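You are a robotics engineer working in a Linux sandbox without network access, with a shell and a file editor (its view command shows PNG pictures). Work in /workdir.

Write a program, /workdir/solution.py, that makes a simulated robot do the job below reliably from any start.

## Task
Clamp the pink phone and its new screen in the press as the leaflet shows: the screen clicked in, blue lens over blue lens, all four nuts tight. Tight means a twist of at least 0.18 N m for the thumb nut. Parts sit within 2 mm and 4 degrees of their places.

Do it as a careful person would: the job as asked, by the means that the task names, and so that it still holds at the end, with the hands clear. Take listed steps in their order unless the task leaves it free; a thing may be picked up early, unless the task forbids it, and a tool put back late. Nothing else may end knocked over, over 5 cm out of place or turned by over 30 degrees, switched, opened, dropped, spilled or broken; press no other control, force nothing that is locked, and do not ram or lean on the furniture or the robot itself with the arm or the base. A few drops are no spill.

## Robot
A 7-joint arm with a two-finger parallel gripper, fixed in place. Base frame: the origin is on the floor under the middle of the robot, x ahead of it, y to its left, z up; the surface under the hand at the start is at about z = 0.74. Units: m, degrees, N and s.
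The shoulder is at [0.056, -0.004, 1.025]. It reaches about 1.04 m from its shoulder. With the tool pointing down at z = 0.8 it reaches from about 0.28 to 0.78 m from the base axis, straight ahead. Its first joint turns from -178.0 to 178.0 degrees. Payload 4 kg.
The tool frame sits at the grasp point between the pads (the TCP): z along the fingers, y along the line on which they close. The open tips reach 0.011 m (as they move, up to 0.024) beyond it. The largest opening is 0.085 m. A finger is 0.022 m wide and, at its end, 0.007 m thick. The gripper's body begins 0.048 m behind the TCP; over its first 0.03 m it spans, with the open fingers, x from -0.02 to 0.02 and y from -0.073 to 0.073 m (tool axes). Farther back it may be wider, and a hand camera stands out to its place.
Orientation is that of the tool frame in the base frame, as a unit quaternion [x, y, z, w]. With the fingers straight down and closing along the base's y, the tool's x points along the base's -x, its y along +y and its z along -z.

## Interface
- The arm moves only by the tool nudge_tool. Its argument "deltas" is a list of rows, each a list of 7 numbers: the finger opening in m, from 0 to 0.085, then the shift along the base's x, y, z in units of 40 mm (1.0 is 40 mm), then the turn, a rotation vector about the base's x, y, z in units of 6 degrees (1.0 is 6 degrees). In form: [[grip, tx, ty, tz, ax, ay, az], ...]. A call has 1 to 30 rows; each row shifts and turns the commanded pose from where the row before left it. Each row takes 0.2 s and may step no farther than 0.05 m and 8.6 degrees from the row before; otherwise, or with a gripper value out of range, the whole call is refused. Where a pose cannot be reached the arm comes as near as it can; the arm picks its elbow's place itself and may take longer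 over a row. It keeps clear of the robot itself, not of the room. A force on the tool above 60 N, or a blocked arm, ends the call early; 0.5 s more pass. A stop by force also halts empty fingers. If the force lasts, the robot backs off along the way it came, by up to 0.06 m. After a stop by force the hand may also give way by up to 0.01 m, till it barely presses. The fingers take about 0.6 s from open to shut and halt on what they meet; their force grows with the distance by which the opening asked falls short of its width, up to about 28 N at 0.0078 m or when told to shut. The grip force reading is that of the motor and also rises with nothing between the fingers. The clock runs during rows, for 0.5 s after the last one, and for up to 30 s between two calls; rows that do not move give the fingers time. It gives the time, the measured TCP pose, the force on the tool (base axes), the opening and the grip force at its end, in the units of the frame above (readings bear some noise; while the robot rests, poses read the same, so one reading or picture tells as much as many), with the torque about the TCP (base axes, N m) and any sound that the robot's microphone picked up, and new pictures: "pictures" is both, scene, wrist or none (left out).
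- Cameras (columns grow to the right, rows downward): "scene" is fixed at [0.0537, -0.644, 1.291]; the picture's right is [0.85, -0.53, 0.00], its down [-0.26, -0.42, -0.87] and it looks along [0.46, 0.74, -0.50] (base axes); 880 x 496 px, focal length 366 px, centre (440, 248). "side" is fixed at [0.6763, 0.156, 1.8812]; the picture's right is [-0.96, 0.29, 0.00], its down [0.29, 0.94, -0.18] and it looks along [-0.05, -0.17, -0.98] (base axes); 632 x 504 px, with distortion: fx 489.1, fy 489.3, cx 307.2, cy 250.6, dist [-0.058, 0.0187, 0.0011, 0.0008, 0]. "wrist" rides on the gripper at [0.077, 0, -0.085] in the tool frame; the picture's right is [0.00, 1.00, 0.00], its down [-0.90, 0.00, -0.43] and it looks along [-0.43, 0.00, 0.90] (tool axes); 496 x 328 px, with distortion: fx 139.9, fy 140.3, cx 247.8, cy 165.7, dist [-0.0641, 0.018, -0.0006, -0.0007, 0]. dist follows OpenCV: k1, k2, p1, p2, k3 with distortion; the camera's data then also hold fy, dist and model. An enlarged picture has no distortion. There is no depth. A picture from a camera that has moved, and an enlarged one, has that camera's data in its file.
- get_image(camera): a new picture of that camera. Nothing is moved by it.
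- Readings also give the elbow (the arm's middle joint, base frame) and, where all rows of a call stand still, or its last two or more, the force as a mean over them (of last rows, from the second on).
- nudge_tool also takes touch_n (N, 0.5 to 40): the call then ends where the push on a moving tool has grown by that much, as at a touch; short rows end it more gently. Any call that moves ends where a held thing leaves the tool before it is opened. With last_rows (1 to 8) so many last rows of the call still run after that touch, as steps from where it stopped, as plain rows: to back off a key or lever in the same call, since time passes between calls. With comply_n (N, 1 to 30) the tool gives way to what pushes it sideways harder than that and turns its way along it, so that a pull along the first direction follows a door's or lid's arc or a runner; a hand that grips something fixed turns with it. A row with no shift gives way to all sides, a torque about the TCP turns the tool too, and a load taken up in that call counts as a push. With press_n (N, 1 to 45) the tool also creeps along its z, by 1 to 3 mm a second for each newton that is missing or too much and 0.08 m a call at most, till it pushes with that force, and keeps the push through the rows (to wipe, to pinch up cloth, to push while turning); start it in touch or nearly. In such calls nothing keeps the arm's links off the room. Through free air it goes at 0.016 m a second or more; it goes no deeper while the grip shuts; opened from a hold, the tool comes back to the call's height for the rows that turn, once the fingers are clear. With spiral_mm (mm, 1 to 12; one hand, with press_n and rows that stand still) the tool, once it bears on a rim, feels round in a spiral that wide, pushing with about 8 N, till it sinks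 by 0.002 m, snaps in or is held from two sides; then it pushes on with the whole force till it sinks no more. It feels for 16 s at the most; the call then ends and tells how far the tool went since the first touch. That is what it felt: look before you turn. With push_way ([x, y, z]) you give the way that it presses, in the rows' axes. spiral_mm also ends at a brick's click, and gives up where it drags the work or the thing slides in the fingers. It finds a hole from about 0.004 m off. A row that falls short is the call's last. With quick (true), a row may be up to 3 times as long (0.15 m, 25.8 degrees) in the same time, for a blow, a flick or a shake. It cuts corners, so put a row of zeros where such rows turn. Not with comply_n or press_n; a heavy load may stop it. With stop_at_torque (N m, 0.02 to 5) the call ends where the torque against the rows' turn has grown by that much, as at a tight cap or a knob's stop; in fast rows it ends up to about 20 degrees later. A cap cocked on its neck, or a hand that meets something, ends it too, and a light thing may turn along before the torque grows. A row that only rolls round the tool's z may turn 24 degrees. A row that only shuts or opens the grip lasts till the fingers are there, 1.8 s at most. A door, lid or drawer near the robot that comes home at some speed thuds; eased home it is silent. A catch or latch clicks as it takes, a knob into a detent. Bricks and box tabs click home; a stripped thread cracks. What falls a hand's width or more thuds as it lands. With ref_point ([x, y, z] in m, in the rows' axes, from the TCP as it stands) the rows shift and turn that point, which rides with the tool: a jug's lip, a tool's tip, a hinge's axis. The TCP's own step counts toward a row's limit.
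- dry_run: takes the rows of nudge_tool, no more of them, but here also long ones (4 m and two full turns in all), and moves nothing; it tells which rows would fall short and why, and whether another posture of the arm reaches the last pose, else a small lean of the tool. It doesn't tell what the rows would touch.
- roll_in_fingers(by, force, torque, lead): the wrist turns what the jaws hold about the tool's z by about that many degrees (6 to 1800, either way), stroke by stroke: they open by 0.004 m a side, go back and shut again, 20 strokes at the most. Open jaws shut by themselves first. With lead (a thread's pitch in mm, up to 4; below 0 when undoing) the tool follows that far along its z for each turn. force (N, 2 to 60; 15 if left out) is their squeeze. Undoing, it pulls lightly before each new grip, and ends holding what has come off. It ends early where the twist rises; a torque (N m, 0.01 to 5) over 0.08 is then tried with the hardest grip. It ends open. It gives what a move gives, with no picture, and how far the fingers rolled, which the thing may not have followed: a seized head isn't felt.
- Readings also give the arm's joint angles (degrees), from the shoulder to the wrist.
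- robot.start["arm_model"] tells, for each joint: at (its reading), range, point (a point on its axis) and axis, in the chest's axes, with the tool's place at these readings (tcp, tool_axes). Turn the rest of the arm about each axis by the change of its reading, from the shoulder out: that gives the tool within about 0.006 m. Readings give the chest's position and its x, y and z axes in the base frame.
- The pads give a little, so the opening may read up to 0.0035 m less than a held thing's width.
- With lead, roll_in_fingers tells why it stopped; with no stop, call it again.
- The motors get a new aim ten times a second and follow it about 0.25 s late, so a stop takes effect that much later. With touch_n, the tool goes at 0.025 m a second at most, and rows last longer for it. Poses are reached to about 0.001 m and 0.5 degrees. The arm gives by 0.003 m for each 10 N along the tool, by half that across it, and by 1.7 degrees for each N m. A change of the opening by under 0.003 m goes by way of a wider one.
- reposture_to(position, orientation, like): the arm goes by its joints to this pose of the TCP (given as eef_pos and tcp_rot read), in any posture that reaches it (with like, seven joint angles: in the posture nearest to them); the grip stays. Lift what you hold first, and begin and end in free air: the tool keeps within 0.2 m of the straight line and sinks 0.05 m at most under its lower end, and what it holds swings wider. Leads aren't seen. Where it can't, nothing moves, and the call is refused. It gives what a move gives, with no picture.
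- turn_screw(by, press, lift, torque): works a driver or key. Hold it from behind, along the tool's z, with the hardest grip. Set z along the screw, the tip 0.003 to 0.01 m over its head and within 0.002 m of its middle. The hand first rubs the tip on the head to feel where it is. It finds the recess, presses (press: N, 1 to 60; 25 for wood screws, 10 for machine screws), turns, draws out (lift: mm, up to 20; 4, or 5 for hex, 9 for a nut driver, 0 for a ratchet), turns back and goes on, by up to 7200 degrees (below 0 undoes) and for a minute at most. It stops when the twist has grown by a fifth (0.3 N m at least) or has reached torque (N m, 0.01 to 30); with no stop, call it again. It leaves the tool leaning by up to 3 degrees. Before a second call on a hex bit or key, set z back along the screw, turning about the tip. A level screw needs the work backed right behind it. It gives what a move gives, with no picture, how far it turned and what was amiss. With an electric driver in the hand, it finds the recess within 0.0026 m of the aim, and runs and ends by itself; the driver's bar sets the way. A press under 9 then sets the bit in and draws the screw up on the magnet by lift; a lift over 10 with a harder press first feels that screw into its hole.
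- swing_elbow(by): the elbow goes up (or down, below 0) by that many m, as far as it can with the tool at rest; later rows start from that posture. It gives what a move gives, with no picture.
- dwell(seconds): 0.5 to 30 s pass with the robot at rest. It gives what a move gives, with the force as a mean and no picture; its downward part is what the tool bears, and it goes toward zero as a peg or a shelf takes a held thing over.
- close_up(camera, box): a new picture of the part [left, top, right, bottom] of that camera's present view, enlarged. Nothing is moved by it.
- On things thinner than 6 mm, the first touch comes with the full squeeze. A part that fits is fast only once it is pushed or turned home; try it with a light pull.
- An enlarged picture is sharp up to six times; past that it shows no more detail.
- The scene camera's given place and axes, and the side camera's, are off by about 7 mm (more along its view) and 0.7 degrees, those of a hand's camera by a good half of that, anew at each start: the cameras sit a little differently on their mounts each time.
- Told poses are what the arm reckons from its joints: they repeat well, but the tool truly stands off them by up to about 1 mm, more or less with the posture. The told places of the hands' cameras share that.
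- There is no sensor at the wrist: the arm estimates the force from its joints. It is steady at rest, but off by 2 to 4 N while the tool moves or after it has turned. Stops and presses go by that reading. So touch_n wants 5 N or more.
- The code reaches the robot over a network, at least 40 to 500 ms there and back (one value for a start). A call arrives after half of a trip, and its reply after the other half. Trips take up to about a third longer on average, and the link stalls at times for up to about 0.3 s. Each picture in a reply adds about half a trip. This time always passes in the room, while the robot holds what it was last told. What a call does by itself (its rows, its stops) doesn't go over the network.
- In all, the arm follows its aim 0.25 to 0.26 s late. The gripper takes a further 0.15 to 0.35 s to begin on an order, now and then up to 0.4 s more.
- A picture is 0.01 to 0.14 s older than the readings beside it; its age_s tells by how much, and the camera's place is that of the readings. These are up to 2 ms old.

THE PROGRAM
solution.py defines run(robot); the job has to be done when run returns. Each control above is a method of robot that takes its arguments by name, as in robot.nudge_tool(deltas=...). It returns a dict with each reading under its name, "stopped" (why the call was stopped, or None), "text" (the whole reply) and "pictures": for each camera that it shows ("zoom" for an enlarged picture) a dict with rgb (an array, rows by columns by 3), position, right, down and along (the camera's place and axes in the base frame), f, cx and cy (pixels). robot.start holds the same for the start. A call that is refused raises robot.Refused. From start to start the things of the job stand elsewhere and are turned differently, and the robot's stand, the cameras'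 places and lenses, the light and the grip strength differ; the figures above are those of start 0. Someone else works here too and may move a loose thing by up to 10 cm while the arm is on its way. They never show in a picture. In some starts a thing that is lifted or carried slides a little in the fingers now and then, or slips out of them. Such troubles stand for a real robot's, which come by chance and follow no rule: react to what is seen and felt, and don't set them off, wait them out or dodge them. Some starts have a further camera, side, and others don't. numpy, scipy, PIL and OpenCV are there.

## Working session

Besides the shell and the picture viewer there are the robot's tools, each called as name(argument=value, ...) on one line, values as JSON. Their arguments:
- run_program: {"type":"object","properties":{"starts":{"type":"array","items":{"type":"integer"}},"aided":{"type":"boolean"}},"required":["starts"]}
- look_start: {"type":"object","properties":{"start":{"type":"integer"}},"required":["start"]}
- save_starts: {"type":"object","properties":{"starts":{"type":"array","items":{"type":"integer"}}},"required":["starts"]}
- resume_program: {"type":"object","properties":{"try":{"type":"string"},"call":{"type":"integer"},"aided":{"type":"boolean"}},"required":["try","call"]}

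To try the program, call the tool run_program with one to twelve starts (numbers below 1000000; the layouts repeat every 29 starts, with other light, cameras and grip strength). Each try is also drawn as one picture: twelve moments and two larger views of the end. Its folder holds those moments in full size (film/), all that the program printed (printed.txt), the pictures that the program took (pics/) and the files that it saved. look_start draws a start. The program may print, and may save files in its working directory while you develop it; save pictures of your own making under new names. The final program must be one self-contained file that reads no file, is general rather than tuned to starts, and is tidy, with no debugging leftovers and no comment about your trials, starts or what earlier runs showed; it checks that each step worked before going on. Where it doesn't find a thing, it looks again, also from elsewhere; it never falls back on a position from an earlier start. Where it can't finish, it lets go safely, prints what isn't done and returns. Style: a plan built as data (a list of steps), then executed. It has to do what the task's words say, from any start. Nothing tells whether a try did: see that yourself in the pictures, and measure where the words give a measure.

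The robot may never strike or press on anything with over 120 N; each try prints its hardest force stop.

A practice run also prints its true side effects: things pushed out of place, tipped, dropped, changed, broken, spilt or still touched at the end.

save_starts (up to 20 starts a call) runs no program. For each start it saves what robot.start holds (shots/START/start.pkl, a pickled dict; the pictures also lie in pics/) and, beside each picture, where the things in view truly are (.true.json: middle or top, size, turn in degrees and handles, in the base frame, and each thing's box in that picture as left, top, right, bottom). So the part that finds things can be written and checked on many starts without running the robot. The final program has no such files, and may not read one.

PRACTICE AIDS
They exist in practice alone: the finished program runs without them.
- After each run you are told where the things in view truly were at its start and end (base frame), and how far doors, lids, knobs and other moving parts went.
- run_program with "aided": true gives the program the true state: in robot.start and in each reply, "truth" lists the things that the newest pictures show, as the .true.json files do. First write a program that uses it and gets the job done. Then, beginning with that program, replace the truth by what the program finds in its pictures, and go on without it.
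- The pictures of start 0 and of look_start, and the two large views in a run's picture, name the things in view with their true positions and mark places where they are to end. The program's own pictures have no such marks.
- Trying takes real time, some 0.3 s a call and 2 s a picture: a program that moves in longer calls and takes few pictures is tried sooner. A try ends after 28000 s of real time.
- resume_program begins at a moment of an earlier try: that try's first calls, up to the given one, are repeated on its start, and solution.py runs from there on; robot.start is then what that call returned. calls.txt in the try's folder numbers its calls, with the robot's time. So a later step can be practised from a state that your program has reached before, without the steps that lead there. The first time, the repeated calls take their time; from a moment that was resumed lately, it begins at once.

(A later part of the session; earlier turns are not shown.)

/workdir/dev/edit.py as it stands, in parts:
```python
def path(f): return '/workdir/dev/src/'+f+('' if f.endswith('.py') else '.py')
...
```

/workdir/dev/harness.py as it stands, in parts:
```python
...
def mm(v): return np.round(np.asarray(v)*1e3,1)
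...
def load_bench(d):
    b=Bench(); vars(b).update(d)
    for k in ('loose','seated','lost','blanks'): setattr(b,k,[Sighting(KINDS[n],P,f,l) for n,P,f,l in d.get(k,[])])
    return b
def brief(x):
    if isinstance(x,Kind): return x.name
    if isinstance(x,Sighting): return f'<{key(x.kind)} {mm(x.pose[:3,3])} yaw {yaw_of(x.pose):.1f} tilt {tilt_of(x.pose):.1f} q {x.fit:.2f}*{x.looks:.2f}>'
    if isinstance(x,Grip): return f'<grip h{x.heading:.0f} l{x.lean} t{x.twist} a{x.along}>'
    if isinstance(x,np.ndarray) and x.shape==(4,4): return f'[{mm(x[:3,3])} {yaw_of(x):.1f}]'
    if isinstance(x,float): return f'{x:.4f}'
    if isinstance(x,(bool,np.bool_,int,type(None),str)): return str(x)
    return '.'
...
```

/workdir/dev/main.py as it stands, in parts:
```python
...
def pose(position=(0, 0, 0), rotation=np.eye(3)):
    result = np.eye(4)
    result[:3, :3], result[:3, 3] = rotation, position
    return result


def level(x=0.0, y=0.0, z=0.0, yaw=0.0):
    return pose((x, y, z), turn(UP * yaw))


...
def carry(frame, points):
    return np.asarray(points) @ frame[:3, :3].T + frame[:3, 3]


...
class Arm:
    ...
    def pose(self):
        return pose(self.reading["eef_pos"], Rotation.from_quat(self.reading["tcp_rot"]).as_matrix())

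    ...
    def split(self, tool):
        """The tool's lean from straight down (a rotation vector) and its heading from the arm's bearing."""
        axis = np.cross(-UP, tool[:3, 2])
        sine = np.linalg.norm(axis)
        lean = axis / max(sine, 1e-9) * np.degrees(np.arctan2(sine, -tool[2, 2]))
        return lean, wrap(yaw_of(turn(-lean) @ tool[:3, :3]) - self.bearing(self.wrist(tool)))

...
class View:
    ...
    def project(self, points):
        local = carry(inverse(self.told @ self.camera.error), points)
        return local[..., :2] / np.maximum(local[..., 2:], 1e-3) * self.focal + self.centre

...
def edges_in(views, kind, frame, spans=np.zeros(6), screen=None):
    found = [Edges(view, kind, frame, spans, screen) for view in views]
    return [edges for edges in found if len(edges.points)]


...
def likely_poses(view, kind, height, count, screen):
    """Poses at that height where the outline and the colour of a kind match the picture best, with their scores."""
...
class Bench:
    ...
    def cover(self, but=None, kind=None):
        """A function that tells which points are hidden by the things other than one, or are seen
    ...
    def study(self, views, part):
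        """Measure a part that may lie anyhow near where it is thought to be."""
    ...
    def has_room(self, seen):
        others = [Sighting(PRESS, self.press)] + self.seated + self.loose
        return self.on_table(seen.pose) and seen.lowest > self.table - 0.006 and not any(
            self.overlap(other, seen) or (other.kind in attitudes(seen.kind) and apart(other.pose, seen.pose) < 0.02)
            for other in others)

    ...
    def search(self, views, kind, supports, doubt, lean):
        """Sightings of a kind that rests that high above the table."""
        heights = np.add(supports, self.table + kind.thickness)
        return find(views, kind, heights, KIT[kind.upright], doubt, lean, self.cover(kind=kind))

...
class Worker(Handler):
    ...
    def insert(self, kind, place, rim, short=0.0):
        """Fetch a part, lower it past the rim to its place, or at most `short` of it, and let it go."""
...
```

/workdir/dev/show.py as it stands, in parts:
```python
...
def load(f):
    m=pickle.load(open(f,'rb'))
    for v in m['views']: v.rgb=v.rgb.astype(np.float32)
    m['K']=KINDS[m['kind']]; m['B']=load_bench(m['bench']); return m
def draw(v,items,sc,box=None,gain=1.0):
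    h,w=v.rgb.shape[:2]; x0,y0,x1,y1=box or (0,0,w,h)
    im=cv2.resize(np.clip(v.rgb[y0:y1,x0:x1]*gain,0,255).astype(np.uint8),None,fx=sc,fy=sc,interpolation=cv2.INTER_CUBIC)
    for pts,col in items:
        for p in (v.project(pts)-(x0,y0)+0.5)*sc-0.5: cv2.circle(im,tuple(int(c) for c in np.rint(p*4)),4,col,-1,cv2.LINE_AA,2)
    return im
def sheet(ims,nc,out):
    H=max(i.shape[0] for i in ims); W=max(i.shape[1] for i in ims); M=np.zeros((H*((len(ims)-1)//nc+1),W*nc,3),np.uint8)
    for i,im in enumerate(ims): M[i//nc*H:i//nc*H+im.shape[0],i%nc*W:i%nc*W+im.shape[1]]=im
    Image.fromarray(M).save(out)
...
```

```bash
cd /workdir/dev; cat > t_nut.py <<'EOF'
import re,sys,glob
import numpy as np
for f in sorted(sum((glob.glob(f'/workdir/runs/{r}*/trace.txt') for r in sys.argv[1:]),[])):
    L=open(f).read().split('\n'); step=-1; nuts=[]; cur=None; tw=None; times={}
    for l in L:
        if l.startswith('== '): step=int(l.split()[1]); 
        m=re.search(r' t=([\d.]+)',l)
        if m: times[step]=float(m[1])
        if 10<=step<=13:
            if l.startswith('== '): nuts.append(dict(roll=0,felt=[],tw=[],pos=None,w=[]))
            m=re.search(r"'fingers rolled': ([\d.-]+)",l)
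            if m: nuts[-1]['roll']+=float(m[1])
            if l.startswith(' > feel_top'): nuts[-1]['pos']=np.array(l.split('[[')[1].split(']')[0].split(),float)[:2]
            if l.startswith(' < feel_top'): nuts[-1]['felt'].append(round(float(l.split()[2])*1e3,1))
        if step==14:
            if l.startswith(' > twist'):
                p=np.array(l.split('[')[1].split(']')[0].split(),float)[:2]; cur=min(nuts,key=lambda n:np.linalg.norm(n['pos']-p)); ws=[]
            elif l.startswith(' < twist'):
                k=[w for w in ws if w<30]; cur['tw'].append(len(k)-1); cur['w'].append(k)
            elif ' w=' in l: ws.append(round(float(re.search(r' w=([\d.]+)',l)[1])*1e3,1))
    if step<14: continue
    print(f.split('/')[-2],'t',[round(times.get(k,0)) for k in (9,13,14)])
    for n in nuts: print('   roll',n['roll'],'felt',n['felt'],'rounds',len(n['tw']),'total',n['roll']+10*sum(n['tw']),'last',n['w'][-2:])
EOF
python3 t_nut.py 026
```

```text
026_start41 t [508, 1361, 2734]
   roll 1680.0 felt [-0.0] rounds 25 total 2410.0 last [[25.5, 24.5, 24.0, 24.5], [24.5, 25.5]]
   roll 1680.0 felt [0.1] rounds 24 total 2390.0 last [[25.5, 24.5, 24.0, 24.0], [24.0, 24.0, 25.3]]
   roll 1680.0 felt [-0.1] rounds 25 total 2420.0 last [[25.5, 24.8, 24.0, 24.0], [24.0, 24.5, 25.5]]
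   roll 1680.0 felt [0.2] rounds 24 total 2390.0 last [[24.0, 24.0, 24.0, 24.5], [25.3, 24.0, 25.3]]
026_start42 t [1003, 1850, 3198]
   roll 1680.0 felt [-0.2] rounds 22 total 2340.0 last [[23.9, 23.9, 23.9, 23.9], [25.6, 25.2, 23.9, 24.8]]
   roll 1680.0 felt [0.1] rounds 22 total 2340.0 last [[25.6, 24.8, 23.9, 23.9], [23.9, 23.9, 23.9, 24.8]]
   roll 1680.0 felt [-0.0] rounds 23 total 2350.0 last [[24.4, 24.4, 24.4, 24.4], [24.4, 25.6]]
   roll 1680.0 felt [0.1] rounds 23 total 2370.0 last [[25.6, 24.4, 23.9, 23.9], [23.9, 23.9, 23.9, 25.2]]
026_start58 t [784, 1667, 3124]
   roll 1680.0 felt [0.3] rounds 25 total 2430.0 last [[25.6, 24.3, 24.0, 24.0], [24.0, 24.0, 24.0, 24.8]]
   roll 1680.0 felt [0.0] rounds 25 total 2420.0 last [[25.6, 24.3, 24.0, 24.0], [24.0, 24.0, 25.3]]
   roll 1680.0 felt [-0.1] rounds 23 total 2370.0 last [[25.6, 24.3, 24.0, 24.0], [24.0, 24.0, 24.0, 24.8]]
   roll 1680.0 felt [0.2] rounds 25 total 2420.0 last [[25.6, 24.3, 24.0, 24.0], [24.0, 24.0, 25.3]]
026_start59 t [1113, 1962, 3486]
   roll 1680.0 felt [0.1] rounds 24 total 2390.0 last [[25.7, 24.5, 24.0, 24.0], [24.0, 24.0, 25.2]]
   roll 1680.0 felt [0.1] rounds 23 total 2360.0 last [[24.0, 24.0, 24.0, 24.7], [25.2, 24.0, 25.2]]
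   roll 1680.0 felt [0.2] rounds 25 total 2420.0 last [[24.0, 24.0, 24.0, 24.7], [25.2, 24.0, 25.2]]
   roll 1680.0 felt [0.1] rounds 24 total 2400.0 last [[25.7, 24.7, 24.0, 24.0], [24.0, 24.0, 24.7, 25.7]]
026_start61 t [1038, 1967, 3448]
   roll 1680.0 felt [0.0] rounds 23 total 2370.0 last [[25.7, 25.7, 24.8, 24.0], [24.0, 24.0, 24.3, 25.7]]
   roll 1680.0 felt [0.1] rounds 23 total 2350.0 last [[25.7, 24.8, 24.0, 24.3], [24.8, 25.7]]
   roll 1680.0 felt [0.2] rounds 23 total 2350.0 last [[24.3, 24.3, 24.3, 24.3], [24.8, 25.7]]
   roll 1680.0 felt [0.0] rounds 24 total 2390.0 last [[24.0, 24.0, 24.0, 24.3], [25.1, 24.0, 25.1]]
026_start62 t [1293, 2149, 3551]
   roll 1680.0 felt [0.1] rounds 24 total 2390.0 last [[25.6, 24.8, 24.0, 24.0], [24.0, 24.4, 25.6]]
   roll 1680.0 felt [0.1] rounds 22 total 2340.0 last [[25.6, 24.8, 24.0, 24.0], [24.0, 24.0, 24.0, 24.8]]
   roll 1680.0 felt [0.2] rounds 23 total 2360.0 last [[24.4, 24.4, 24.4, 24.4], [25.2, 24.0, 25.2]]
   roll 1680.0 felt [0.2] rounds 25 total 2420.0 last [[24.0, 24.0, 24.0, 24.4], [25.2, 24.0, 25.2]]
026_start63 t [1075, 1939, 3414]
   roll 1680.0 felt [-0.1] rounds 23 total 2350.0 last [[25.6, 24.8, 24.0, 24.4], [24.8, 25.6]]
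   roll 1680.0 felt [-0.1] rounds 22 total 2330.0 last [[25.6, 24.4, 24.0, 24.0], [24.0, 24.0, 24.8]]
   roll 1680.0 felt [0.1] rounds 23 total 2350.0 last [[24.0, 24.0, 24.0, 24.4], [24.4, 25.6]]
   roll 1680.0 felt [0.1] rounds 24 total 2390.0 last [[25.6, 24.4, 24.0, 24.0], [24.0, 24.0, 24.8]]
026_start64 t [942, 1798, 3211]
   roll 1680.0 felt [0.2] rounds 23 total 2370.0 last [[25.5, 25.5, 24.5, 24.1], [24.1, 24.1, 24.1, 25.2]]
   roll 1680.0 felt [0.1] rounds 24 total 2390.0 last [[25.5, 24.5, 24.1, 24.5], [24.8, 25.5, 25.8]]
   roll 1680.0 felt [0.0] rounds 24 total 2390.0 last [[24.1, 24.1, 24.1, 24.8], [25.2, 24.1, 25.2]]
   roll 1680.0 felt [0.0] rounds 24 total 2400.0 last [[24.1, 24.1, 24.1, 24.1], [25.5, 24.5, 24.5, 25.5]]
026_start65 t [938, 1771, 3102]
   roll 1680.0 felt [0.1] rounds 25 total 2430.0 last [[24.0, 24.0, 24.0, 24.0], [25.6, 24.8, 24.0, 25.2]]
   roll 1680.0 felt [0.2] rounds 22 total 2340.0 last [[25.6, 24.8, 24.0, 24.0], [24.0, 24.0, 24.0, 25.2]]
   roll 1680.0 felt [0.1] rounds 23 total 2370.0 last [[25.2, 25.2, 25.2, 25.6], [24.4, 24.0, 24.0, 24.8]]
   roll 1680.0 felt [0.2] rounds 24 total 2390.0 last [[25.6, 24.4, 24.0, 24.0], [24.4, 24.4, 25.2]]
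```

```bash
cd /workdir/dev; grep -h -B3 "plate does not lie" ../runs/026_start*/trace.txt | grep "look_in_hand" | cut -c1-150 | head -8; echo; grep -nE "!!|DROP|stock. cpu|<end stop|put_aside|study" ../runs/026_start43/trace.txt | cut -c1-170 | head -50
```

```text
   m054 look_in_hand pressure plate fit=0.94 all=0.96 looks=0.00 d=[-0.3 -0.8  0. ] r=[-0.  -0.1 -0. ] true-seen=[-0.   0.6  0.1] tilt 0
   m055 look_in_hand pressure plate fit=0.95 all=0.96 looks=0.00 d=[-0.3 -0.8 -0.1] r=[-0.1 -0.2  0.1] true-seen=[-0.1  0.6  0.2] tilt 0
   m058 look_in_hand pressure plate fit=0.94 all=0.95 looks=0.00 d=[ 0.2 -1.  -0.2] r=[ 0.   0.  -0.2] true-seen=[-0.2  0.2  0.2] tilt 0
   m059 look_in_hand pressure plate fit=0.95 all=0.96 looks=0.00 d=[ 0.2 -0.9 -0.2] r=[-0.  -0.  -0.1] true-seen=[-0.3  0.1  0.3] tilt 0
   m052 look_in_hand pressure plate fit=0.96 all=0.97 looks=0.00 d=[ 0.3 -0.  -0.3] r=[-0.  -0.  -0.2] true-seen=[0.4 0.1 0.9] tilt 1
   m053 look_in_hand pressure plate fit=0.97 all=0.98 looks=0.00 d=[ 0.3  0.  -0.4] r=[-0.  -0.1 -0.2] true-seen=[0.3 0.1 1. ] tilt 1
   m065 look_in_hand pressure plate fit=0.80 all=0.95 looks=0.00 d=[-0.3 -0.3  0.6] r=[ 0.  -0.2  0.2] true-seen=[-0.6 -0.8 -1.9] tilt 1
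   m066 look_in_hand pressure plate fit=0.22 all=0.76 looks=0.00 d=[-0.1 -0.3  0.1] r=[-0.   1.8 -0. ] true-seen=[-0.6 -0.7 -1.4] tilt 1

46:   stock0 cpu 28 missing []
47:     <end stop [714.7 562.6 764.1] yaw 23.1 tilt 0.0 q 1.00*1.00> true-seen=[-0.9  2.  -0.1] tilt 0
52:     <end stop [ 624.4 -205.3  764.5] yaw 88.1 tilt 0.0 q 0.98*1.00> true-seen=[-0.4  2.1 -0.5] tilt 0
61: > pick <end stop [ 624.4 -205.3  764.5] yaw 88.1 tilt 0.0 q 0.98*1.00> <grip h0 l0.0 t0.0 a0.0>
66: > locate <end stop [ 624.4 -205.3  764.5] yaw 88.1 tilt 0.0 q 0.98*1.00>
77:   DROP end stop [0.6313, -0.0962, 0.8203]
79:!! set the first end stop: the arm stopped short (stopped in row 1: the held thing left the tool)
120:   stock1 cpu 96 missing []
128:     <end stop [715.9 563.9 762.7] yaw 23.0 tilt 0.1 q 0.94*1.00> true-seen=[-2.2  0.6  1.3] tilt 0
133:     <end stop#1 [ 619.5 -147.7  777. ] yaw 124.6 tilt 4.9 q 0.95*1.00> true-seen=[ 0.3  1.3 -0. ] tilt 87
134: > pick <end stop#1 [ 619.5 -147.7  777. ] yaw 124.6 tilt 4.9 q 0.95*1.00> <grip h0 l0 t0 a0.0>
139: > locate <end stop#1 [ 619.5 -147.7  777. ] yaw 124.6 tilt 4.9 q 0.95*1.00>
148: > put_aside
193:   stock2 cpu 193 missing []
198:     <end stop [715.1 563.6 762.5] yaw 23.0 tilt 0.1 q 0.94*1.00> true-seen=[-1.4  1.   1.5] tilt 0
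204:     <end stop#1 [ 596.1 -188.3  773.6] yaw 94.3 tilt 0.6 q 0.97*1.00> true-seen=[0.  1.4 0.4] tilt 90
207: > pick <end stop#1 [ 596.1 -188.3  773.6] yaw 94.3 tilt 0.6 q 0.97*1.00> <grip h0 l0 t0 a0.0>
212: > locate <end stop#1 [ 596.1 -188.3  773.6] yaw 94.3 tilt 0.6 q 0.97*1.00>
221: > put_aside
266:   stock3 cpu 109 missing []
270:     <end stop [715.9 563.2 762.5] yaw 23.2 tilt 0.1 q 1.00*1.00> true-seen=[-2.1  1.4  1.5] tilt 0
279:     <end stop#1 [ 701.7 -188.1  773.4] yaw 94.7 tilt 0.7 q 0.95*1.00> true-seen=[0.1 0.9 0.6] tilt 90
280: > pick <end stop#1 [ 701.7 -188.1  773.4] yaw 94.7 tilt 0.7 q 0.95*1.00> <grip h0 l0 t0 a0.0>
285: > locate <end stop#1 [ 701.7 -188.1  773.4] yaw 94.7 tilt 0.7 q 0.95*1.00>
295: > put_aside
340:   stock4 cpu 106 missing []
342:     <end stop [715.7 563.5 762.4] yaw 23.1 tilt 0.0 q 1.00*1.00> true-seen=[-1.9  1.   1.6] tilt 0
353:     <end stop#1 [ 672.6 -217.6  773.5] yaw -85.9 tilt 0.0 q 0.97*1.00> true-seen=[0.4 1.6 0.5] tilt 90
354: > pick <end stop#1 [ 672.6 -217.6  773.5] yaw -85.9 tilt 0.0 q 0.97*1.00> <grip h0 l0 t0 a0.0>
359: > locate <end stop#1 [ 672.6 -217.6  773.5] yaw -85.9 tilt 0.0 q 0.97*1.00>
368: > put_aside
375:!! set the first end stop: the spot for the end stop is not as it was seen
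416:   stock5 cpu 92 missing []
423:     <end stop [715.6 564.5 762. ] yaw 23.1 tilt 0.1 q 0.97*1.00> true-seen=[-1.8  0.   2. ] tilt 0
429:     <end stop#1 [ 658.9 -246.7  772.8] yaw 94.2 tilt 0.2 q 0.93*1.00> true-seen=[0.1 0.6 1.2] tilt 90
430: > pick <end stop#1 [ 658.9 -246.7  772.8] yaw 94.2 tilt 0.2 q 0.93*1.00> <grip h0 l0 t0 a0.0>
435: > locate <end stop#1 [ 658.9 -246.7  772.8] yaw 94.2 tilt 0.2 q 0.93*1.00>
444: > put_aside
489:   stock6 cpu 184 missing []
494:     <end stop [714.7 563.7 761.7] yaw 23.0 tilt 0.1 q 0.97*1.00> true-seen=[-1.   0.8  2.2] tilt 0
500:     <end stop#1 [ 626.5 -264.2  773.2] yaw 93.9 tilt 0.1 q 0.97*1.00> true-seen=[-0.5  1.2  0.8] tilt 90
503: > pick <end stop#1 [ 626.5 -264.2  773.2] yaw 93.9 tilt 0.1 q 0.97*1.00> <grip h0 l0 t0 a0.0>
508: > locate <end stop#1 [ 626.5 -264.2  773.2] yaw 93.9 tilt 0.1 q 0.97*1.00>
518: > put_aside
563:   stock7 cpu 110 missing []
565:     <end stop [714.9 562.2 761.8] yaw 23.1 tilt 0.1 q 1.00*1.00> true-seen=[-1.1  2.4  2.2] tilt 0
576:     <end stop#1 [ 581.2 -264.   773.8] yaw -86.5 tilt 0.2 q 0.98*1.00> true-seen=[0.8 1.  0.2] tilt 90
577: > pick <end stop#1 [ 581.2 -264.   773.8] yaw -86.5 tilt 0.2 q 0.98*1.00> <grip h0 l0 t0 a0.0>
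580:!! set the first end stop: the arm stopped short (out of reach)
606:   stock8 cpu 1 missing []
```

```bash
cd /workdir/dev; sed -n '139,160p;368,376p;577,581p' ../runs/026_start43/trace.txt | cut -c1-190; echo; grep -nE "!!|DROP|<end stop#|put_aside" ../runs/026_start66/trace.txt | cut -c1-130 | head -14; grep -lE "end stop#0|bar#2|nut#3" ../runs/026_start*/trace.txt
```

```text
 > locate <end stop#1 [ 619.5 -147.7  777. ] yaw 124.6 tilt 4.9 q 0.95*1.00>
97 close_up [176, 122, 314, 213]
   m002 remeasure end stop fit=0.94 all=0.95 looks=1.00 d=[-0.4 -0.6 -0.7] r=[ 0.1 -0.1  0. ] true-seen=[-0.4  1.1  0.7] tilt 87
98 nudge delta=1 t=184.1 p=[0.6199,-0.148,0.8288] F=[-1.4,-1.1,-4.4] w=0.0384 j=[-33,53,-31,72,22,62,126]  
99 nudge delta=14 touch=10 t=187.5 p=[0.6198,-0.1475,0.774] F=[1.7,-1.1,1.0] w=0.0384 j=[-32,57,-30,74,24,56,125]  
100 nudge delta=1 touch=10 t=188.2 p=[0.6201,-0.1475,0.7748] F=[0.3,0.6,-0.1] w=0.0384 j=[-32,57,-30,74,24,56,125]  
101 nudge delta=3 t=190.3 p=[0.6202,-0.1476,0.7749] F=[0.3,1.0,-0.5] w=0.024 j=[-32,57,-30,74,24,56,125]  
102 nudge delta=4 t=191.7 p=[0.6195,-0.1479,0.8041] F=[0.4,-2.0,-0.9] w=0.024 j=[-33,55,-30,73,23,59,126]  
 < pick True
 > put_aside
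103 nudge delta=1 t=192.5 p=[0.6197,-0.1484,0.8195] F=[0.2,0.4,-1.6] w=0.024 j=[-33,54,-31,72,22,61,126]  
104 nudge delta=22 t=197.5 p=[0.5659,-0.1898,0.8197] F=[-0.2,0.4,-1.7] w=0.024 j=[-65,54,-34,128,30,-35,117]  
105 nudge delta=1 t=198.2 p=[0.566,-0.1898,0.8123] F=[-1.1,0.0,1.9] w=0.024 j=[-64,56,-33,128,30,-36,117]  
106 nudge delta=1 t=199.0 p=[0.566,-0.19,0.8127] F=[-0.7,1.1,1.2] w=0.024 j=[-64,55,-33,128,30,-36,117]  
107 nudge delta=25 touch=6 t=204.5 p=[0.5663,-0.1903,0.7689] F=[-2.4,-1.5,0.2] w=0.024 j=[-62,62,-29,127,30,-42,120] row 25: TOUCH 
108 nudge delta=3 touch=6 t=205.8 p=[0.566,-0.1902,0.7689] F=[0.1,0.1,0.6] w=0.024 j=[-62,62,-29,127,30,-42,120] row 3: TOUCH 
 > let_go
109 nudge delta=3 t=207.4 p=[0.5663,-0.1902,0.7692] F=[4.5,1.1,1.0] w=0.0351 j=[-62,62,-29,127,30,-42,120]  
110 nudge delta=4 t=208.8 p=[0.5369,-0.1926,0.7892] F=[1.0,-0.7,-2.8] w=0.0351 j=[-66,58,-29,131,33,-42,119]  
 > look_round
111 nudge delta=2 t=210.2 p=[0.5376,-0.1929,0.8196] F=[0.2,0.5,-1.9] w=0.0852 j=[-67,53,-32,131,34,-38,116]  
112 nudge delta=16 t=214.0 p=[0.5162,-0.3226,0.9407] F=[2.7,2.8,-2.4] w=0.0852 j=[-54,35,-29,83,18,56,84]  
 > put_aside
260 nudge delta=1 t=481.4 p=[0.6728,-0.2169,0.8193] F=[-0.4,-1.2,-3.8] w=0.024 j=[-25,59,-14,53,13,69,-73]  
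261 nudge delta=23 t=486.5 p=[0.6122,-0.2491,0.8199] F=[-0.6,-0.2,-3.6] w=0.024 j=[-72,61,-45,114,26,-20,-55]  
262 nudge delta=1 t=487.3 p=[0.6126,-0.2497,0.8135] F=[0.0,0.6,-2.1] w=0.024 j=[-72,62,-44,114,26,-21,-55]  
263 nudge delta=1 t=488.1 p=[0.6125,-0.2497,0.8137] F=[0.3,0.6,-1.7] w=0.024 j=[-72,62,-44,114,26,-21,-55]  
264 nudge delta=26 touch=6 t=491.6 p=[0.6123,-0.2499,0.7884] F=[-2.1,0.5,-1.1] w=0.0147 j=[-71,65,-43,114,26,-23,-53] row 15: the held thing left the tool 
265 nudge delta=13 touch=6 t=494.7 p=[0.612,-0.2496,0.7654] F=[2.0,-2.4,4.5] w=0.0147 j=[-70,68,-41,113,27,-25,-52]  
!! set the first end stop: the spot for the end stop is not as it was seen
 > recover
 > pick <end stop#1 [ 581.2 -264.   773.8] yaw -86.5 tilt 0.2 q 0.98*1.00> <grip h0 l0 t0 a0.0>
408 nudge delta=1 t=755.9 p=[0.4546,0.2543,1.1004] F=[1.2,-3.7,-3.4] w=0.0384 j=[38,14,9,81,175,-76,-77]  
409 nudge delta=30 t=762.5 p=[0.5697,-0.2181,0.8531] F=[1.3,-2.2,-0.8] w=0.0384 j=[11,81,105,82,96,-106,-175]  {'out of reach,approached as far as the arm can': 'row 28 (row 28: joint 7 at i
!! set the first end stop: the arm stopped short (out of reach)
 > recover

124: > put_aside .
149:   DROP end stop [0.5271, 0.2736, 0.8536]
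151:!! set the second end stop: the arm stopped short (stopped in row 1: the held thing left the tool)
204:     <end stop#1 [542.6 272.1 776.2] yaw 86.6 tilt 4.1 q 0.97*1.00> true-seen=[ 0.6 -0.3 -0.2] tilt 91
205: > pick <end stop#1 [542.6 272.1 776.2] yaw 86.6 tilt 4.1 q 0.97*1.00> <grip h0 l0 t0 a0.0>
210: > locate <end stop#1 [542.6 272.1 776.2] yaw 86.6 tilt 4.1 q 0.97*1.00>
219: > put_aside
274:     <end stop#1 [506.8 243.  773.4] yaw 86.0 tilt 0.2 q 0.98*1.00> true-seen=[ 0.2 -0.9  0.6] tilt 90
277: > pick <end stop#1 [506.8 243.  773.4] yaw 86.0 tilt 0.2 q 0.98*1.00> <grip h0 l0 t0 a0.0>
282: > locate <end stop#1 [506.8 243.  773.4] yaw 86.0 tilt 0.2 q 0.98*1.00>
291: > put_aside
348:     <end stop#1 [463.2 243.  774.2] yaw -94.1 tilt 0.0 q 0.98*1.00> true-seen=[ 0.8  0.  -0.2] tilt 90
349: > pick <end stop#1 [463.2 243.  774.2] yaw -94.1 tilt 0.0 q 0.98*1.00> <grip h0 l0 t0 a0.0>
355: > locate <end stop#1 [463.2 243.  774.2] yaw -94.1 tilt 0.0 q 0.98*1.00>
../runs/026_start42/trace.txt
../runs/026_start43/trace.txt
../runs/026_start62/trace.txt
../runs/026_start66/trace.txt
```

```bash
cd /workdir/dev; grep -nE "!!|DROP|stock. cpu|stock.. cpu|study|> pick|put_aside|<pressure plate|<cross bar#" ../runs/026_start60/trace.txt | sed -n '/plate does not/,$p' | cut -c1-165 | head -70; grep -nE "<cross bar " ../runs/026_start60/trace.txt | tail -6 | cut -c1-160
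```

```text
734:!! lay on the plate: the pressure plate does not lie in the fingers as expected
737: > put_aside
770:   stock5 cpu 1 missing []
777:     <pressure plate [370.6 260.8 748.5] yaw -89.9 tilt 0.1 q 0.97*1.00> true-seen=[ 0.4 -0.8 -0.5] tilt 0
778: > pick <pressure plate [370.6 260.8 748.5] yaw -89.9 tilt 0.1 q 0.97*1.00> <grip h180 l0.0 t0.0 a0.0>
783: > locate <pressure plate [370.6 260.8 748.5] yaw -89.9 tilt 0.1 q 0.97*1.00>
797:   m068 study 4 views cpu 11 <pressure plate [353.4 257.8 737.8] yaw -89.2 tilt 29.9 q 0.34*0.00> true-seen=[-59.9  47.3   9.7] tilt 0
798:!! lay on the plate: the pressure plate is not where it was seen
839:   stock6 cpu 24 missing []
846:     <pressure plate [542.7 -81.5 769. ] yaw 84.5 tilt 3.3 q 0.83*1.00> true-seen=[-248.9  388.4  -21. ] tilt 0
847: > pick <pressure plate [542.7 -81.5 769. ] yaw 84.5 tilt 3.3 q 0.83*1.00> <grip h180 l0.0 t0.0 a0.0>
852: > locate <pressure plate [542.7 -81.5 769. ] yaw 84.5 tilt 3.3 q 0.83*1.00>
866:   m070 study 4 views cpu 14 <pressure plate [532.4 -72.9 748.5] yaw 85.4 tilt 2.7 q 0.48*1.00> true-seen=[-238.4  380.    -0.5] tilt 0
868: > pick <pressure plate [532.4 -72.9 748.5] yaw 85.4 tilt 2.7 q 0.83*1.00> <grip h180 l0.0 t0.0 a0.0>
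873: > locate <pressure plate [532.4 -72.9 748.5] yaw 85.4 tilt 2.7 q 0.83*1.00>
887:   m072 study 4 views cpu 16 <pressure plate [531.8 -75.7 751.8] yaw 85.2 tilt 8.7 q 0.46*1.00> true-seen=[-238.4  382.8   -3.8] tilt 0
889: > pick <pressure plate [531.8 -75.7 751.8] yaw 85.2 tilt 8.7 q 0.83*1.00> <grip h180 l0.0 t0.0 a0.0>
894: > locate <pressure plate [531.8 -75.7 751.8] yaw 85.2 tilt 8.7 q 0.83*1.00>
908:   m074 study 4 views cpu 15 <pressure plate [531.1 -72.5 751.7] yaw 85.1 tilt 16.6 q 0.53*0.92> true-seen=[-238.1  380.    -3.9] tilt 0
910: > pick <pressure plate [531.1 -72.5 751.7] yaw 85.1 tilt 16.6 q 0.83*1.00> <grip h180 l0.0 t0.0 a0.0>
915: > locate <pressure plate [531.1 -72.5 751.7] yaw 85.1 tilt 16.6 q 0.83*1.00>
929:   m076 study 4 views cpu 14 <pressure plate [530.8 -75.8 752.9] yaw 84.9 tilt 12.5 q 0.47*0.92> true-seen=[-237.6  383.1   -5. ] tilt 0
930:!! lay on the plate: the pressure plate is not where it was seen
971:   stock7 cpu 23 missing []
978:     <pressure plate [661.  430.  760.2] yaw 89.8 tilt 0.0 q 1.00*1.00> true-seen=[-367.  -123.   -12.2] tilt 0
979: > pick <pressure plate [661.  430.  760.2] yaw 89.8 tilt 0.0 q 1.00*1.00> <grip h0 l9 t0 a0.0>
984: > locate <pressure plate [661.  430.  760.2] yaw 89.8 tilt 0.0 q 1.00*1.00>
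998:   m078 study 4 views cpu 13 <pressure plate [659.7 429.6 766.4] yaw 89.7 tilt 0.3 q 0.52*0.42> true-seen=[-365.7 -122.6  -18.4] tilt 0
999:!! lay on the plate: the pressure plate is not where it was seen
1040:   stock8 cpu 17 missing []
1047:     <pressure plate [459.2 438.2 754.3] yaw 91.5 tilt 8.4 q 1.00*1.00> true-seen=[-165.  -130.7   -6.3] tilt 0
1048: > pick <pressure plate [459.2 438.2 754.3] yaw 91.5 tilt 8.4 q 1.00*1.00> <grip h0 l0.0 t0.0 a0.0>
1053: > locate <pressure plate [459.2 438.2 754.3] yaw 91.5 tilt 8.4 q 1.00*1.00>
1067:   m080 study 4 views cpu 11 <pressure plate [465.  435.  756.3] yaw 89.8 tilt 6.2 q 0.61*0.97> true-seen=[-170.6 -128.    -8.3] tilt 0
1069: > pick <pressure plate [465.  435.  756.3] yaw 89.8 tilt 6.2 q 1.00*1.00> <grip h0 l0.0 t0.0 a0.0>
1074: > locate <pressure plate [465.  435.  756.3] yaw 89.8 tilt 6.2 q 1.00*1.00>
1081:!! lay on the plate: the pressure plate is not in the fingers
1122:   stock9 cpu 18 missing []
1129:     <pressure plate [298.8 307.3 758.9] yaw 86.9 tilt 8.4 q 0.94*1.00> true-seen=[ -4.7  -0.8 -10.9] tilt 0
1130: > pick <pressure plate [298.8 307.3 758.9] yaw 86.9 tilt 8.4 q 0.94*1.00> <grip h0 l0.0 t0.0 a0.0>
1135: > locate <pressure plate [298.8 307.3 758.9] yaw 86.9 tilt 8.4 q 0.94*1.00>
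1149:   m083 study 4 views cpu 1 <pressure plate [294.6 307.8 749.1] yaw 90.1 tilt 0.4 q 0.99*1.00> true-seen=[-0.6 -0.9 -1.1] tilt 0
1151: > pick <pressure plate [294.6 307.8 749.1] yaw 90.1 tilt 0.4 q 0.94*1.00> <grip h0 l0.0 t0.0 a0.0>
1156: > locate <pressure plate [294.6 307.8 749.1] yaw 90.1 tilt 0.4 q 0.94*1.00>
1170:   m085 study 4 views cpu 1 <pressure plate [294.3 308.1 749.1] yaw 90.1 tilt 0.1 q 1.00*1.00> true-seen=[-0.3 -1.1 -1.1] tilt 0
1210: > seen_at <pressure plate [641.  171.3 784.9] yaw 90.3 tilt 0.2 q 0.00*1.00> [[640.5 171.3 785.5] -89.9]
1222: > pick <cross bar [ 702.6 -100.   762.5] yaw 85.1 tilt 0.2 q 0.95*1.00> <grip h180 l0.0 t0.0 a0.0>
1266: > pick <cross bar [ 750.6 -104.2  762.2] yaw 85.2 tilt 0.0 q 0.96*1.00> <grip h180 l0.0 t0.0 a0.0>
1281:   DROP cross bar [0.6713, 0.1205, 0.8442]
1283:!! set the second bar: the arm stopped short (stopped in row 1: the held thing left the tool)
1324:   stock10 cpu 38 missing ['cross bar']
1363:   stock11 cpu 59 missing []
1369: > pick <cross bar [ 952.2 -265.4  796. ] yaw 89.9 tilt 44.1 q 0.49*1.00> <grip h180 l0.0 t0.0 a0.0>
1389:   m103 study 4 views cpu 16 <cross bar [ 944.7 -258.8  801. ] yaw 90.0 tilt 47.2 q 0.61*0.50> true-seen=[-231.1  351.8  -28.6] tilt 154
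1390:!! set the second bar: the cross bar is not where it was seen
1431:   stock12 cpu 65 missing ['cross bar']
1470:   stock13 cpu 84 missing []
1476: > pick <cross bar [ 928.4 -305.6  806. ] yaw 99.5 tilt 53.5 q 0.43*0.67> <grip h0 l-3 t0 a0.0>
1495:   m105 study 4 views cpu 12 <cross bar [ 951.7 -320.4  787. ] yaw 98.2 tilt 43.1 q 0.81*0.47> true-seen=[-238.2  413.4  -14.3] tilt 154
1496:!! set the second bar: the cross bar is not where it was seen
1537:   stock14 cpu 33 missing []
1543:!! set the second bar: the cross bar cannot be reached
1584:   stock15 cpu 66 missing []
1590:!! set the second bar: the cross bar cannot be reached
1631:   stock16 cpu 62 missing []
1637:!! set the second bar: the cross bar cannot be reached
1678:   stock17 cpu 59 missing []
1481: > locate <cross bar [ 928.4 -305.6  806. ] yaw 99.5 tilt 53.5 q 0.43*0.67>
1495:   m105 study 4 views cpu 12 <cross bar [ 951.7 -320.4  787. ] yaw 98.2 tilt 43.1 q 0.81*0.47> true-seen=[-238.2  413.4  -14.3] tilt 154
1542:     <cross bar [ 950.7 -103.6  790.2] yaw 88.7 tilt 19.3 q 0.47*0.98> true-seen=[-242.4  196.8  -16.5] tilt 154
1589:     <cross bar [959.4 476.5 787.7] yaw 81.2 tilt 12.7 q 0.55*0.70> true-seen=[-248.4 -383.1  -13.8] tilt 154
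1636:     <cross bar [929.8 432.  804.7] yaw 93.4 tilt 52.3 q 0.44*0.70> true-seen=[-223.7 -339.4  -32.7] tilt 154
1683:     <cross bar [952.6 463.  782.9] yaw 73.7 tilt 21.5 q 0.48*0.81> true-seen=[-242.2 -368.2   -9.3] tilt 154
```

```bash
cd /workdir/dev; cat > t_ghost.py <<'EOF'
import sys
from show import *
def get(f):
    d=pickle.load(open('/workdir/runs/'+f+'.pkl','rb'))
    for v in d['views']: v.rgb=v.rgb.astype(np.float32)
    return d
ims=[]
d=get('026_start60/stock10')
for v in d['views'][5:8]: ims.append(draw(v,[],0.9))
d=get('026_start60/stock7')
for v in d['views'][5:8]: ims.append(draw(v,[(carry(level(.661,.430,.7602,89.8),PLATE.points[PLATE.role=='top'][::3]),(255,0,0))],0.9))
d=get('026_start60/stock6')
for v in d['views'][5:8]: ims.append(draw(v,[(carry(level(.294,.307,.748,90),PLATE.points[PLATE.role=='top'][::3]),(0,255,0))],0.9))
sheet(ims,3,'/tmp/a.png')
EOF
python3 t_ghost.py; grep -hE "<end stop#0|bar#2|nut#3|DROP|put_aside|^== [1289] " ../runs/026_start42/trace.txt ../runs/026_start62/trace.txt | cut -c1-130 | head -30
```

```text
== 1 set the first end stop
 > put_aside .
== 2 set the second end stop
 > put_aside .
   DROP end stop [0.87, 0.4498, 0.8204]
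 > put_aside .
 > put_aside
     <thumb nut#3 [ 940.1 -492.1  787.4] yaw 91.5 tilt 3.6 q 1.00*1.00> true-seen=[-198.4  505.5  -29.5] tilt 0
 > put_aside
== 8 set the first bar
== 9 set the second bar
   DROP cross bar [0.665, 0.0423, 0.855]
 > put_aside .
== 1 set the first end stop
== 2 set the second end stop
 > put_aside .
 > put_aside .
 > put_aside .
 > put_aside
     <thumb nut#3 [ 930.6 -335.9  783.8] yaw -0.0 tilt 2.0 q 1.00*1.00> true-seen=[-385.2  178.9  -25.8] tilt 0
 > put_aside .
== 8 set the first bar
   DROP cross bar [0.6947, -0.0084, 0.82]
== 9 set the second bar
   DROP cross bar [0.6412, 0.2558, 0.8548]
 > put_aside .
```

View /tmp/a.png

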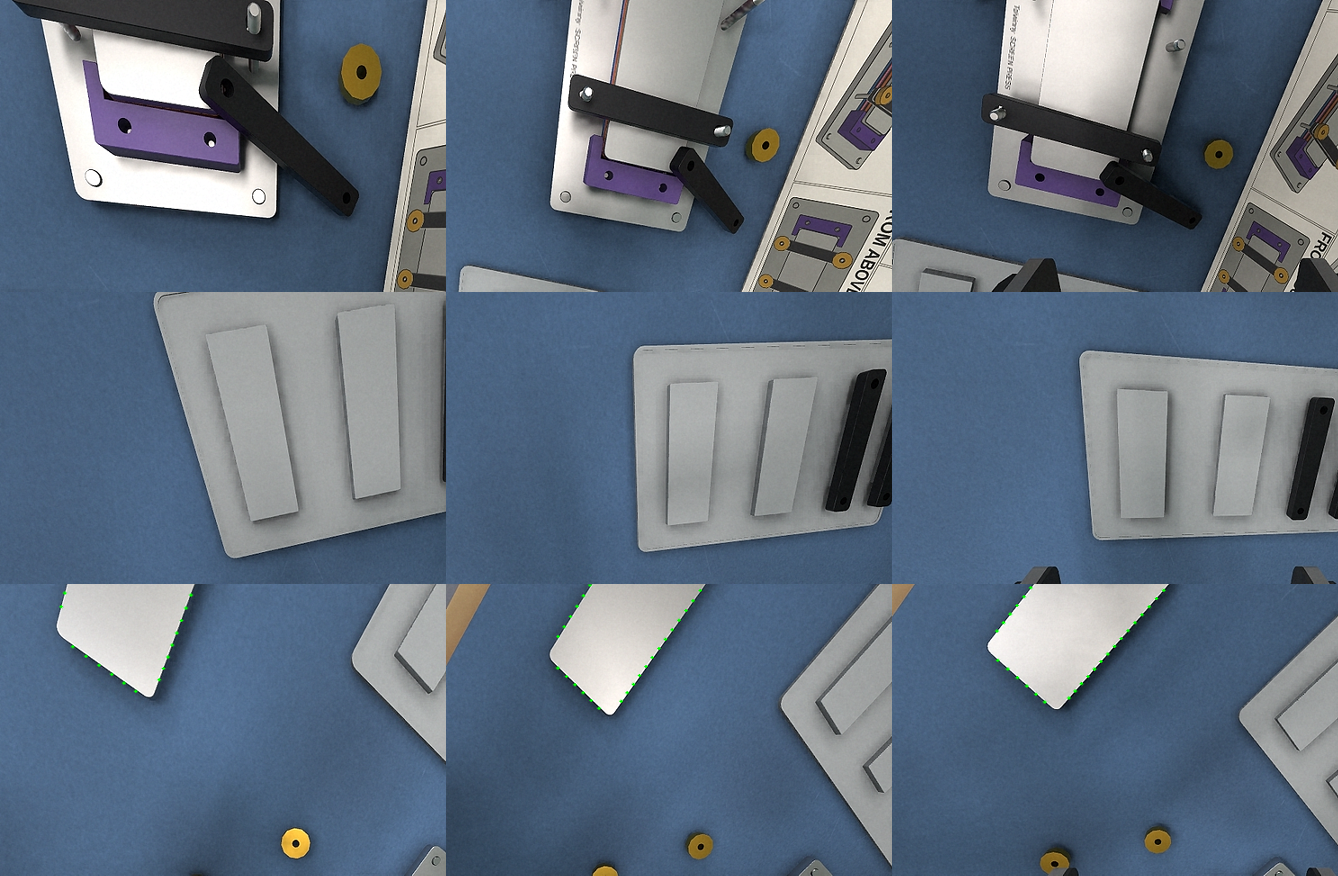

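```bash
cd /workdir/dev; export OMP_NUM_THREADS=1 OPENBLAS_NUM_THREADS=1; cat > /tmp/t.py <<'EOF'
import sys; sys.path.insert(0,'/workdir/dev')
from show import *
def get(f):
    d=pickle.load(open('/workdir/runs/'+f+'.pkl','rb'))
    for v in d['views']: v.rgb=v.rgb.astype(np.float32)
    return d
d=get('026_start60/stock10'); b=load_bench(d['bench']); V=d['views']
b.loose=[p for p in b.loose if p.quality]
print([ (mm(t['centre']),t['tilt'],t['yaw']) for t in d['truth'] if t['name']=='cross bar'] if isinstance(d['truth'],list) else '')
for sup in SUPPORTS:
    for i,v in enumerate(V):
        print(i,[(round(float(s),2),brief(p)) for s,p in likely_poses(v,BAR,np.mean(sup)+b.table+0.01,4,b.cover(kind=BAR)) if np.linalg.norm(p[:2,3]-(.71,.093))<0.06])
    L=[s for s in b.search(V,BAR,sup,0.006,10.0) if np.linalg.norm(s.pose[:2,3]-(.71,.093))<0.06]
    for s in L: print('  ',brief(s),b.has_room(s))
    if L: t=time.time(); print('study',brief(b.study(V[5:],L[0])),time.time()-t)
d=get('026_start60/stock7'); b=load_bench(d['bench']); V=d['views']
g=level(.661,.430,.7602,89.8); b.loose=[p for p in b.loose if p.quality]
print([ (len(e.points),int(e.telling.sum())) for e in edges_in(V,PLATE,g,screen=b.cover())])
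ims=[]
for v in V:
    p=v.project(g[None,:3,3])[0]; h,w=v.rgb.shape[:2]
    if -30<p[0]<w+30 and -30<p[1]<h+30:
        box=(max(0,int(p[0]-90)),max(0,int(p[1]-70)),min(w,int(p[0]+90)),min(h,int(p[1]+70)))
        ims.append(draw(v,[(carry(g,PLATE.points[PLATE.role=='top'][::3]),(255,0,0))],2.5,box))
sheet(ims,3,'/tmp/a.png')
EOF
python3 /tmp/t.py
```

```text
[(array([639., 135., 789.]), 0, 0.0), (array([710.,  93., 769.]), 154, -24.0)]
0 []
1 []
2 []
3 [(1.0, '[[717.4  90.8 766.5] 157.6]'), (0.82, '[[697.4  99.3 766.5] 157.6]'), (0.82, '[[737.4  82.2 766.5] 157.6]')]
4 []
5 [(0.97, '[[710.4  95.  766.5] 151.3]'), (0.82, '[[730.3  83.6 766.5] 151.3]'), (0.7, '[[693.2 106.4 766.5] 151.3]')]
6 [(0.91, '[[719.5  90.9 766.5] 151.3]'), (0.87, '[[702.4 102.3 766.5] 145.0]'), (0.72, '[[736.7  79.5 766.5] 145.0]')]
7 [(0.87, '[[721.3  88.  766.5] 163.9]'), (0.84, '[[701.3  93.7 766.5] 163.9]')]
0 []
1 []
2 []
3 [(0.99, '[[718.1  91.4 796.5] 157.6]'), (0.89, '[[698.1  97.2 796.5] 157.6]'), (0.74, '[[666.7  94.3 796.5] 0.0]')]
4 []
5 [(0.94, '[[713.9  84.2 796.5] 151.3]'), (0.83, '[[696.8  95.7 796.5] 151.3]'), (0.71, '[[668.2  87.1 796.5] 176.5]'), (0.7, '[[731.   72.8 796.5] 145.0]')]
6 [(0.83, '[[680.2 103.  796.5] 151.3]'), (0.83, '[[705.9  88.7 796.5] 151.3]'), (0.68, '[[657.4  91.6 796.5] 0.0]')]
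7 [(0.81, '[[713.4 100.1 796.5] 163.9]'), (0.8, '[[690.5 105.8 796.5] 163.9]'), (0.73, '[[670.5 111.6 796.5] 170.2]'), (0.72, '[[759.  105.8 796.5] 88.2]')]
[(76, 47), (95, 63)]
```

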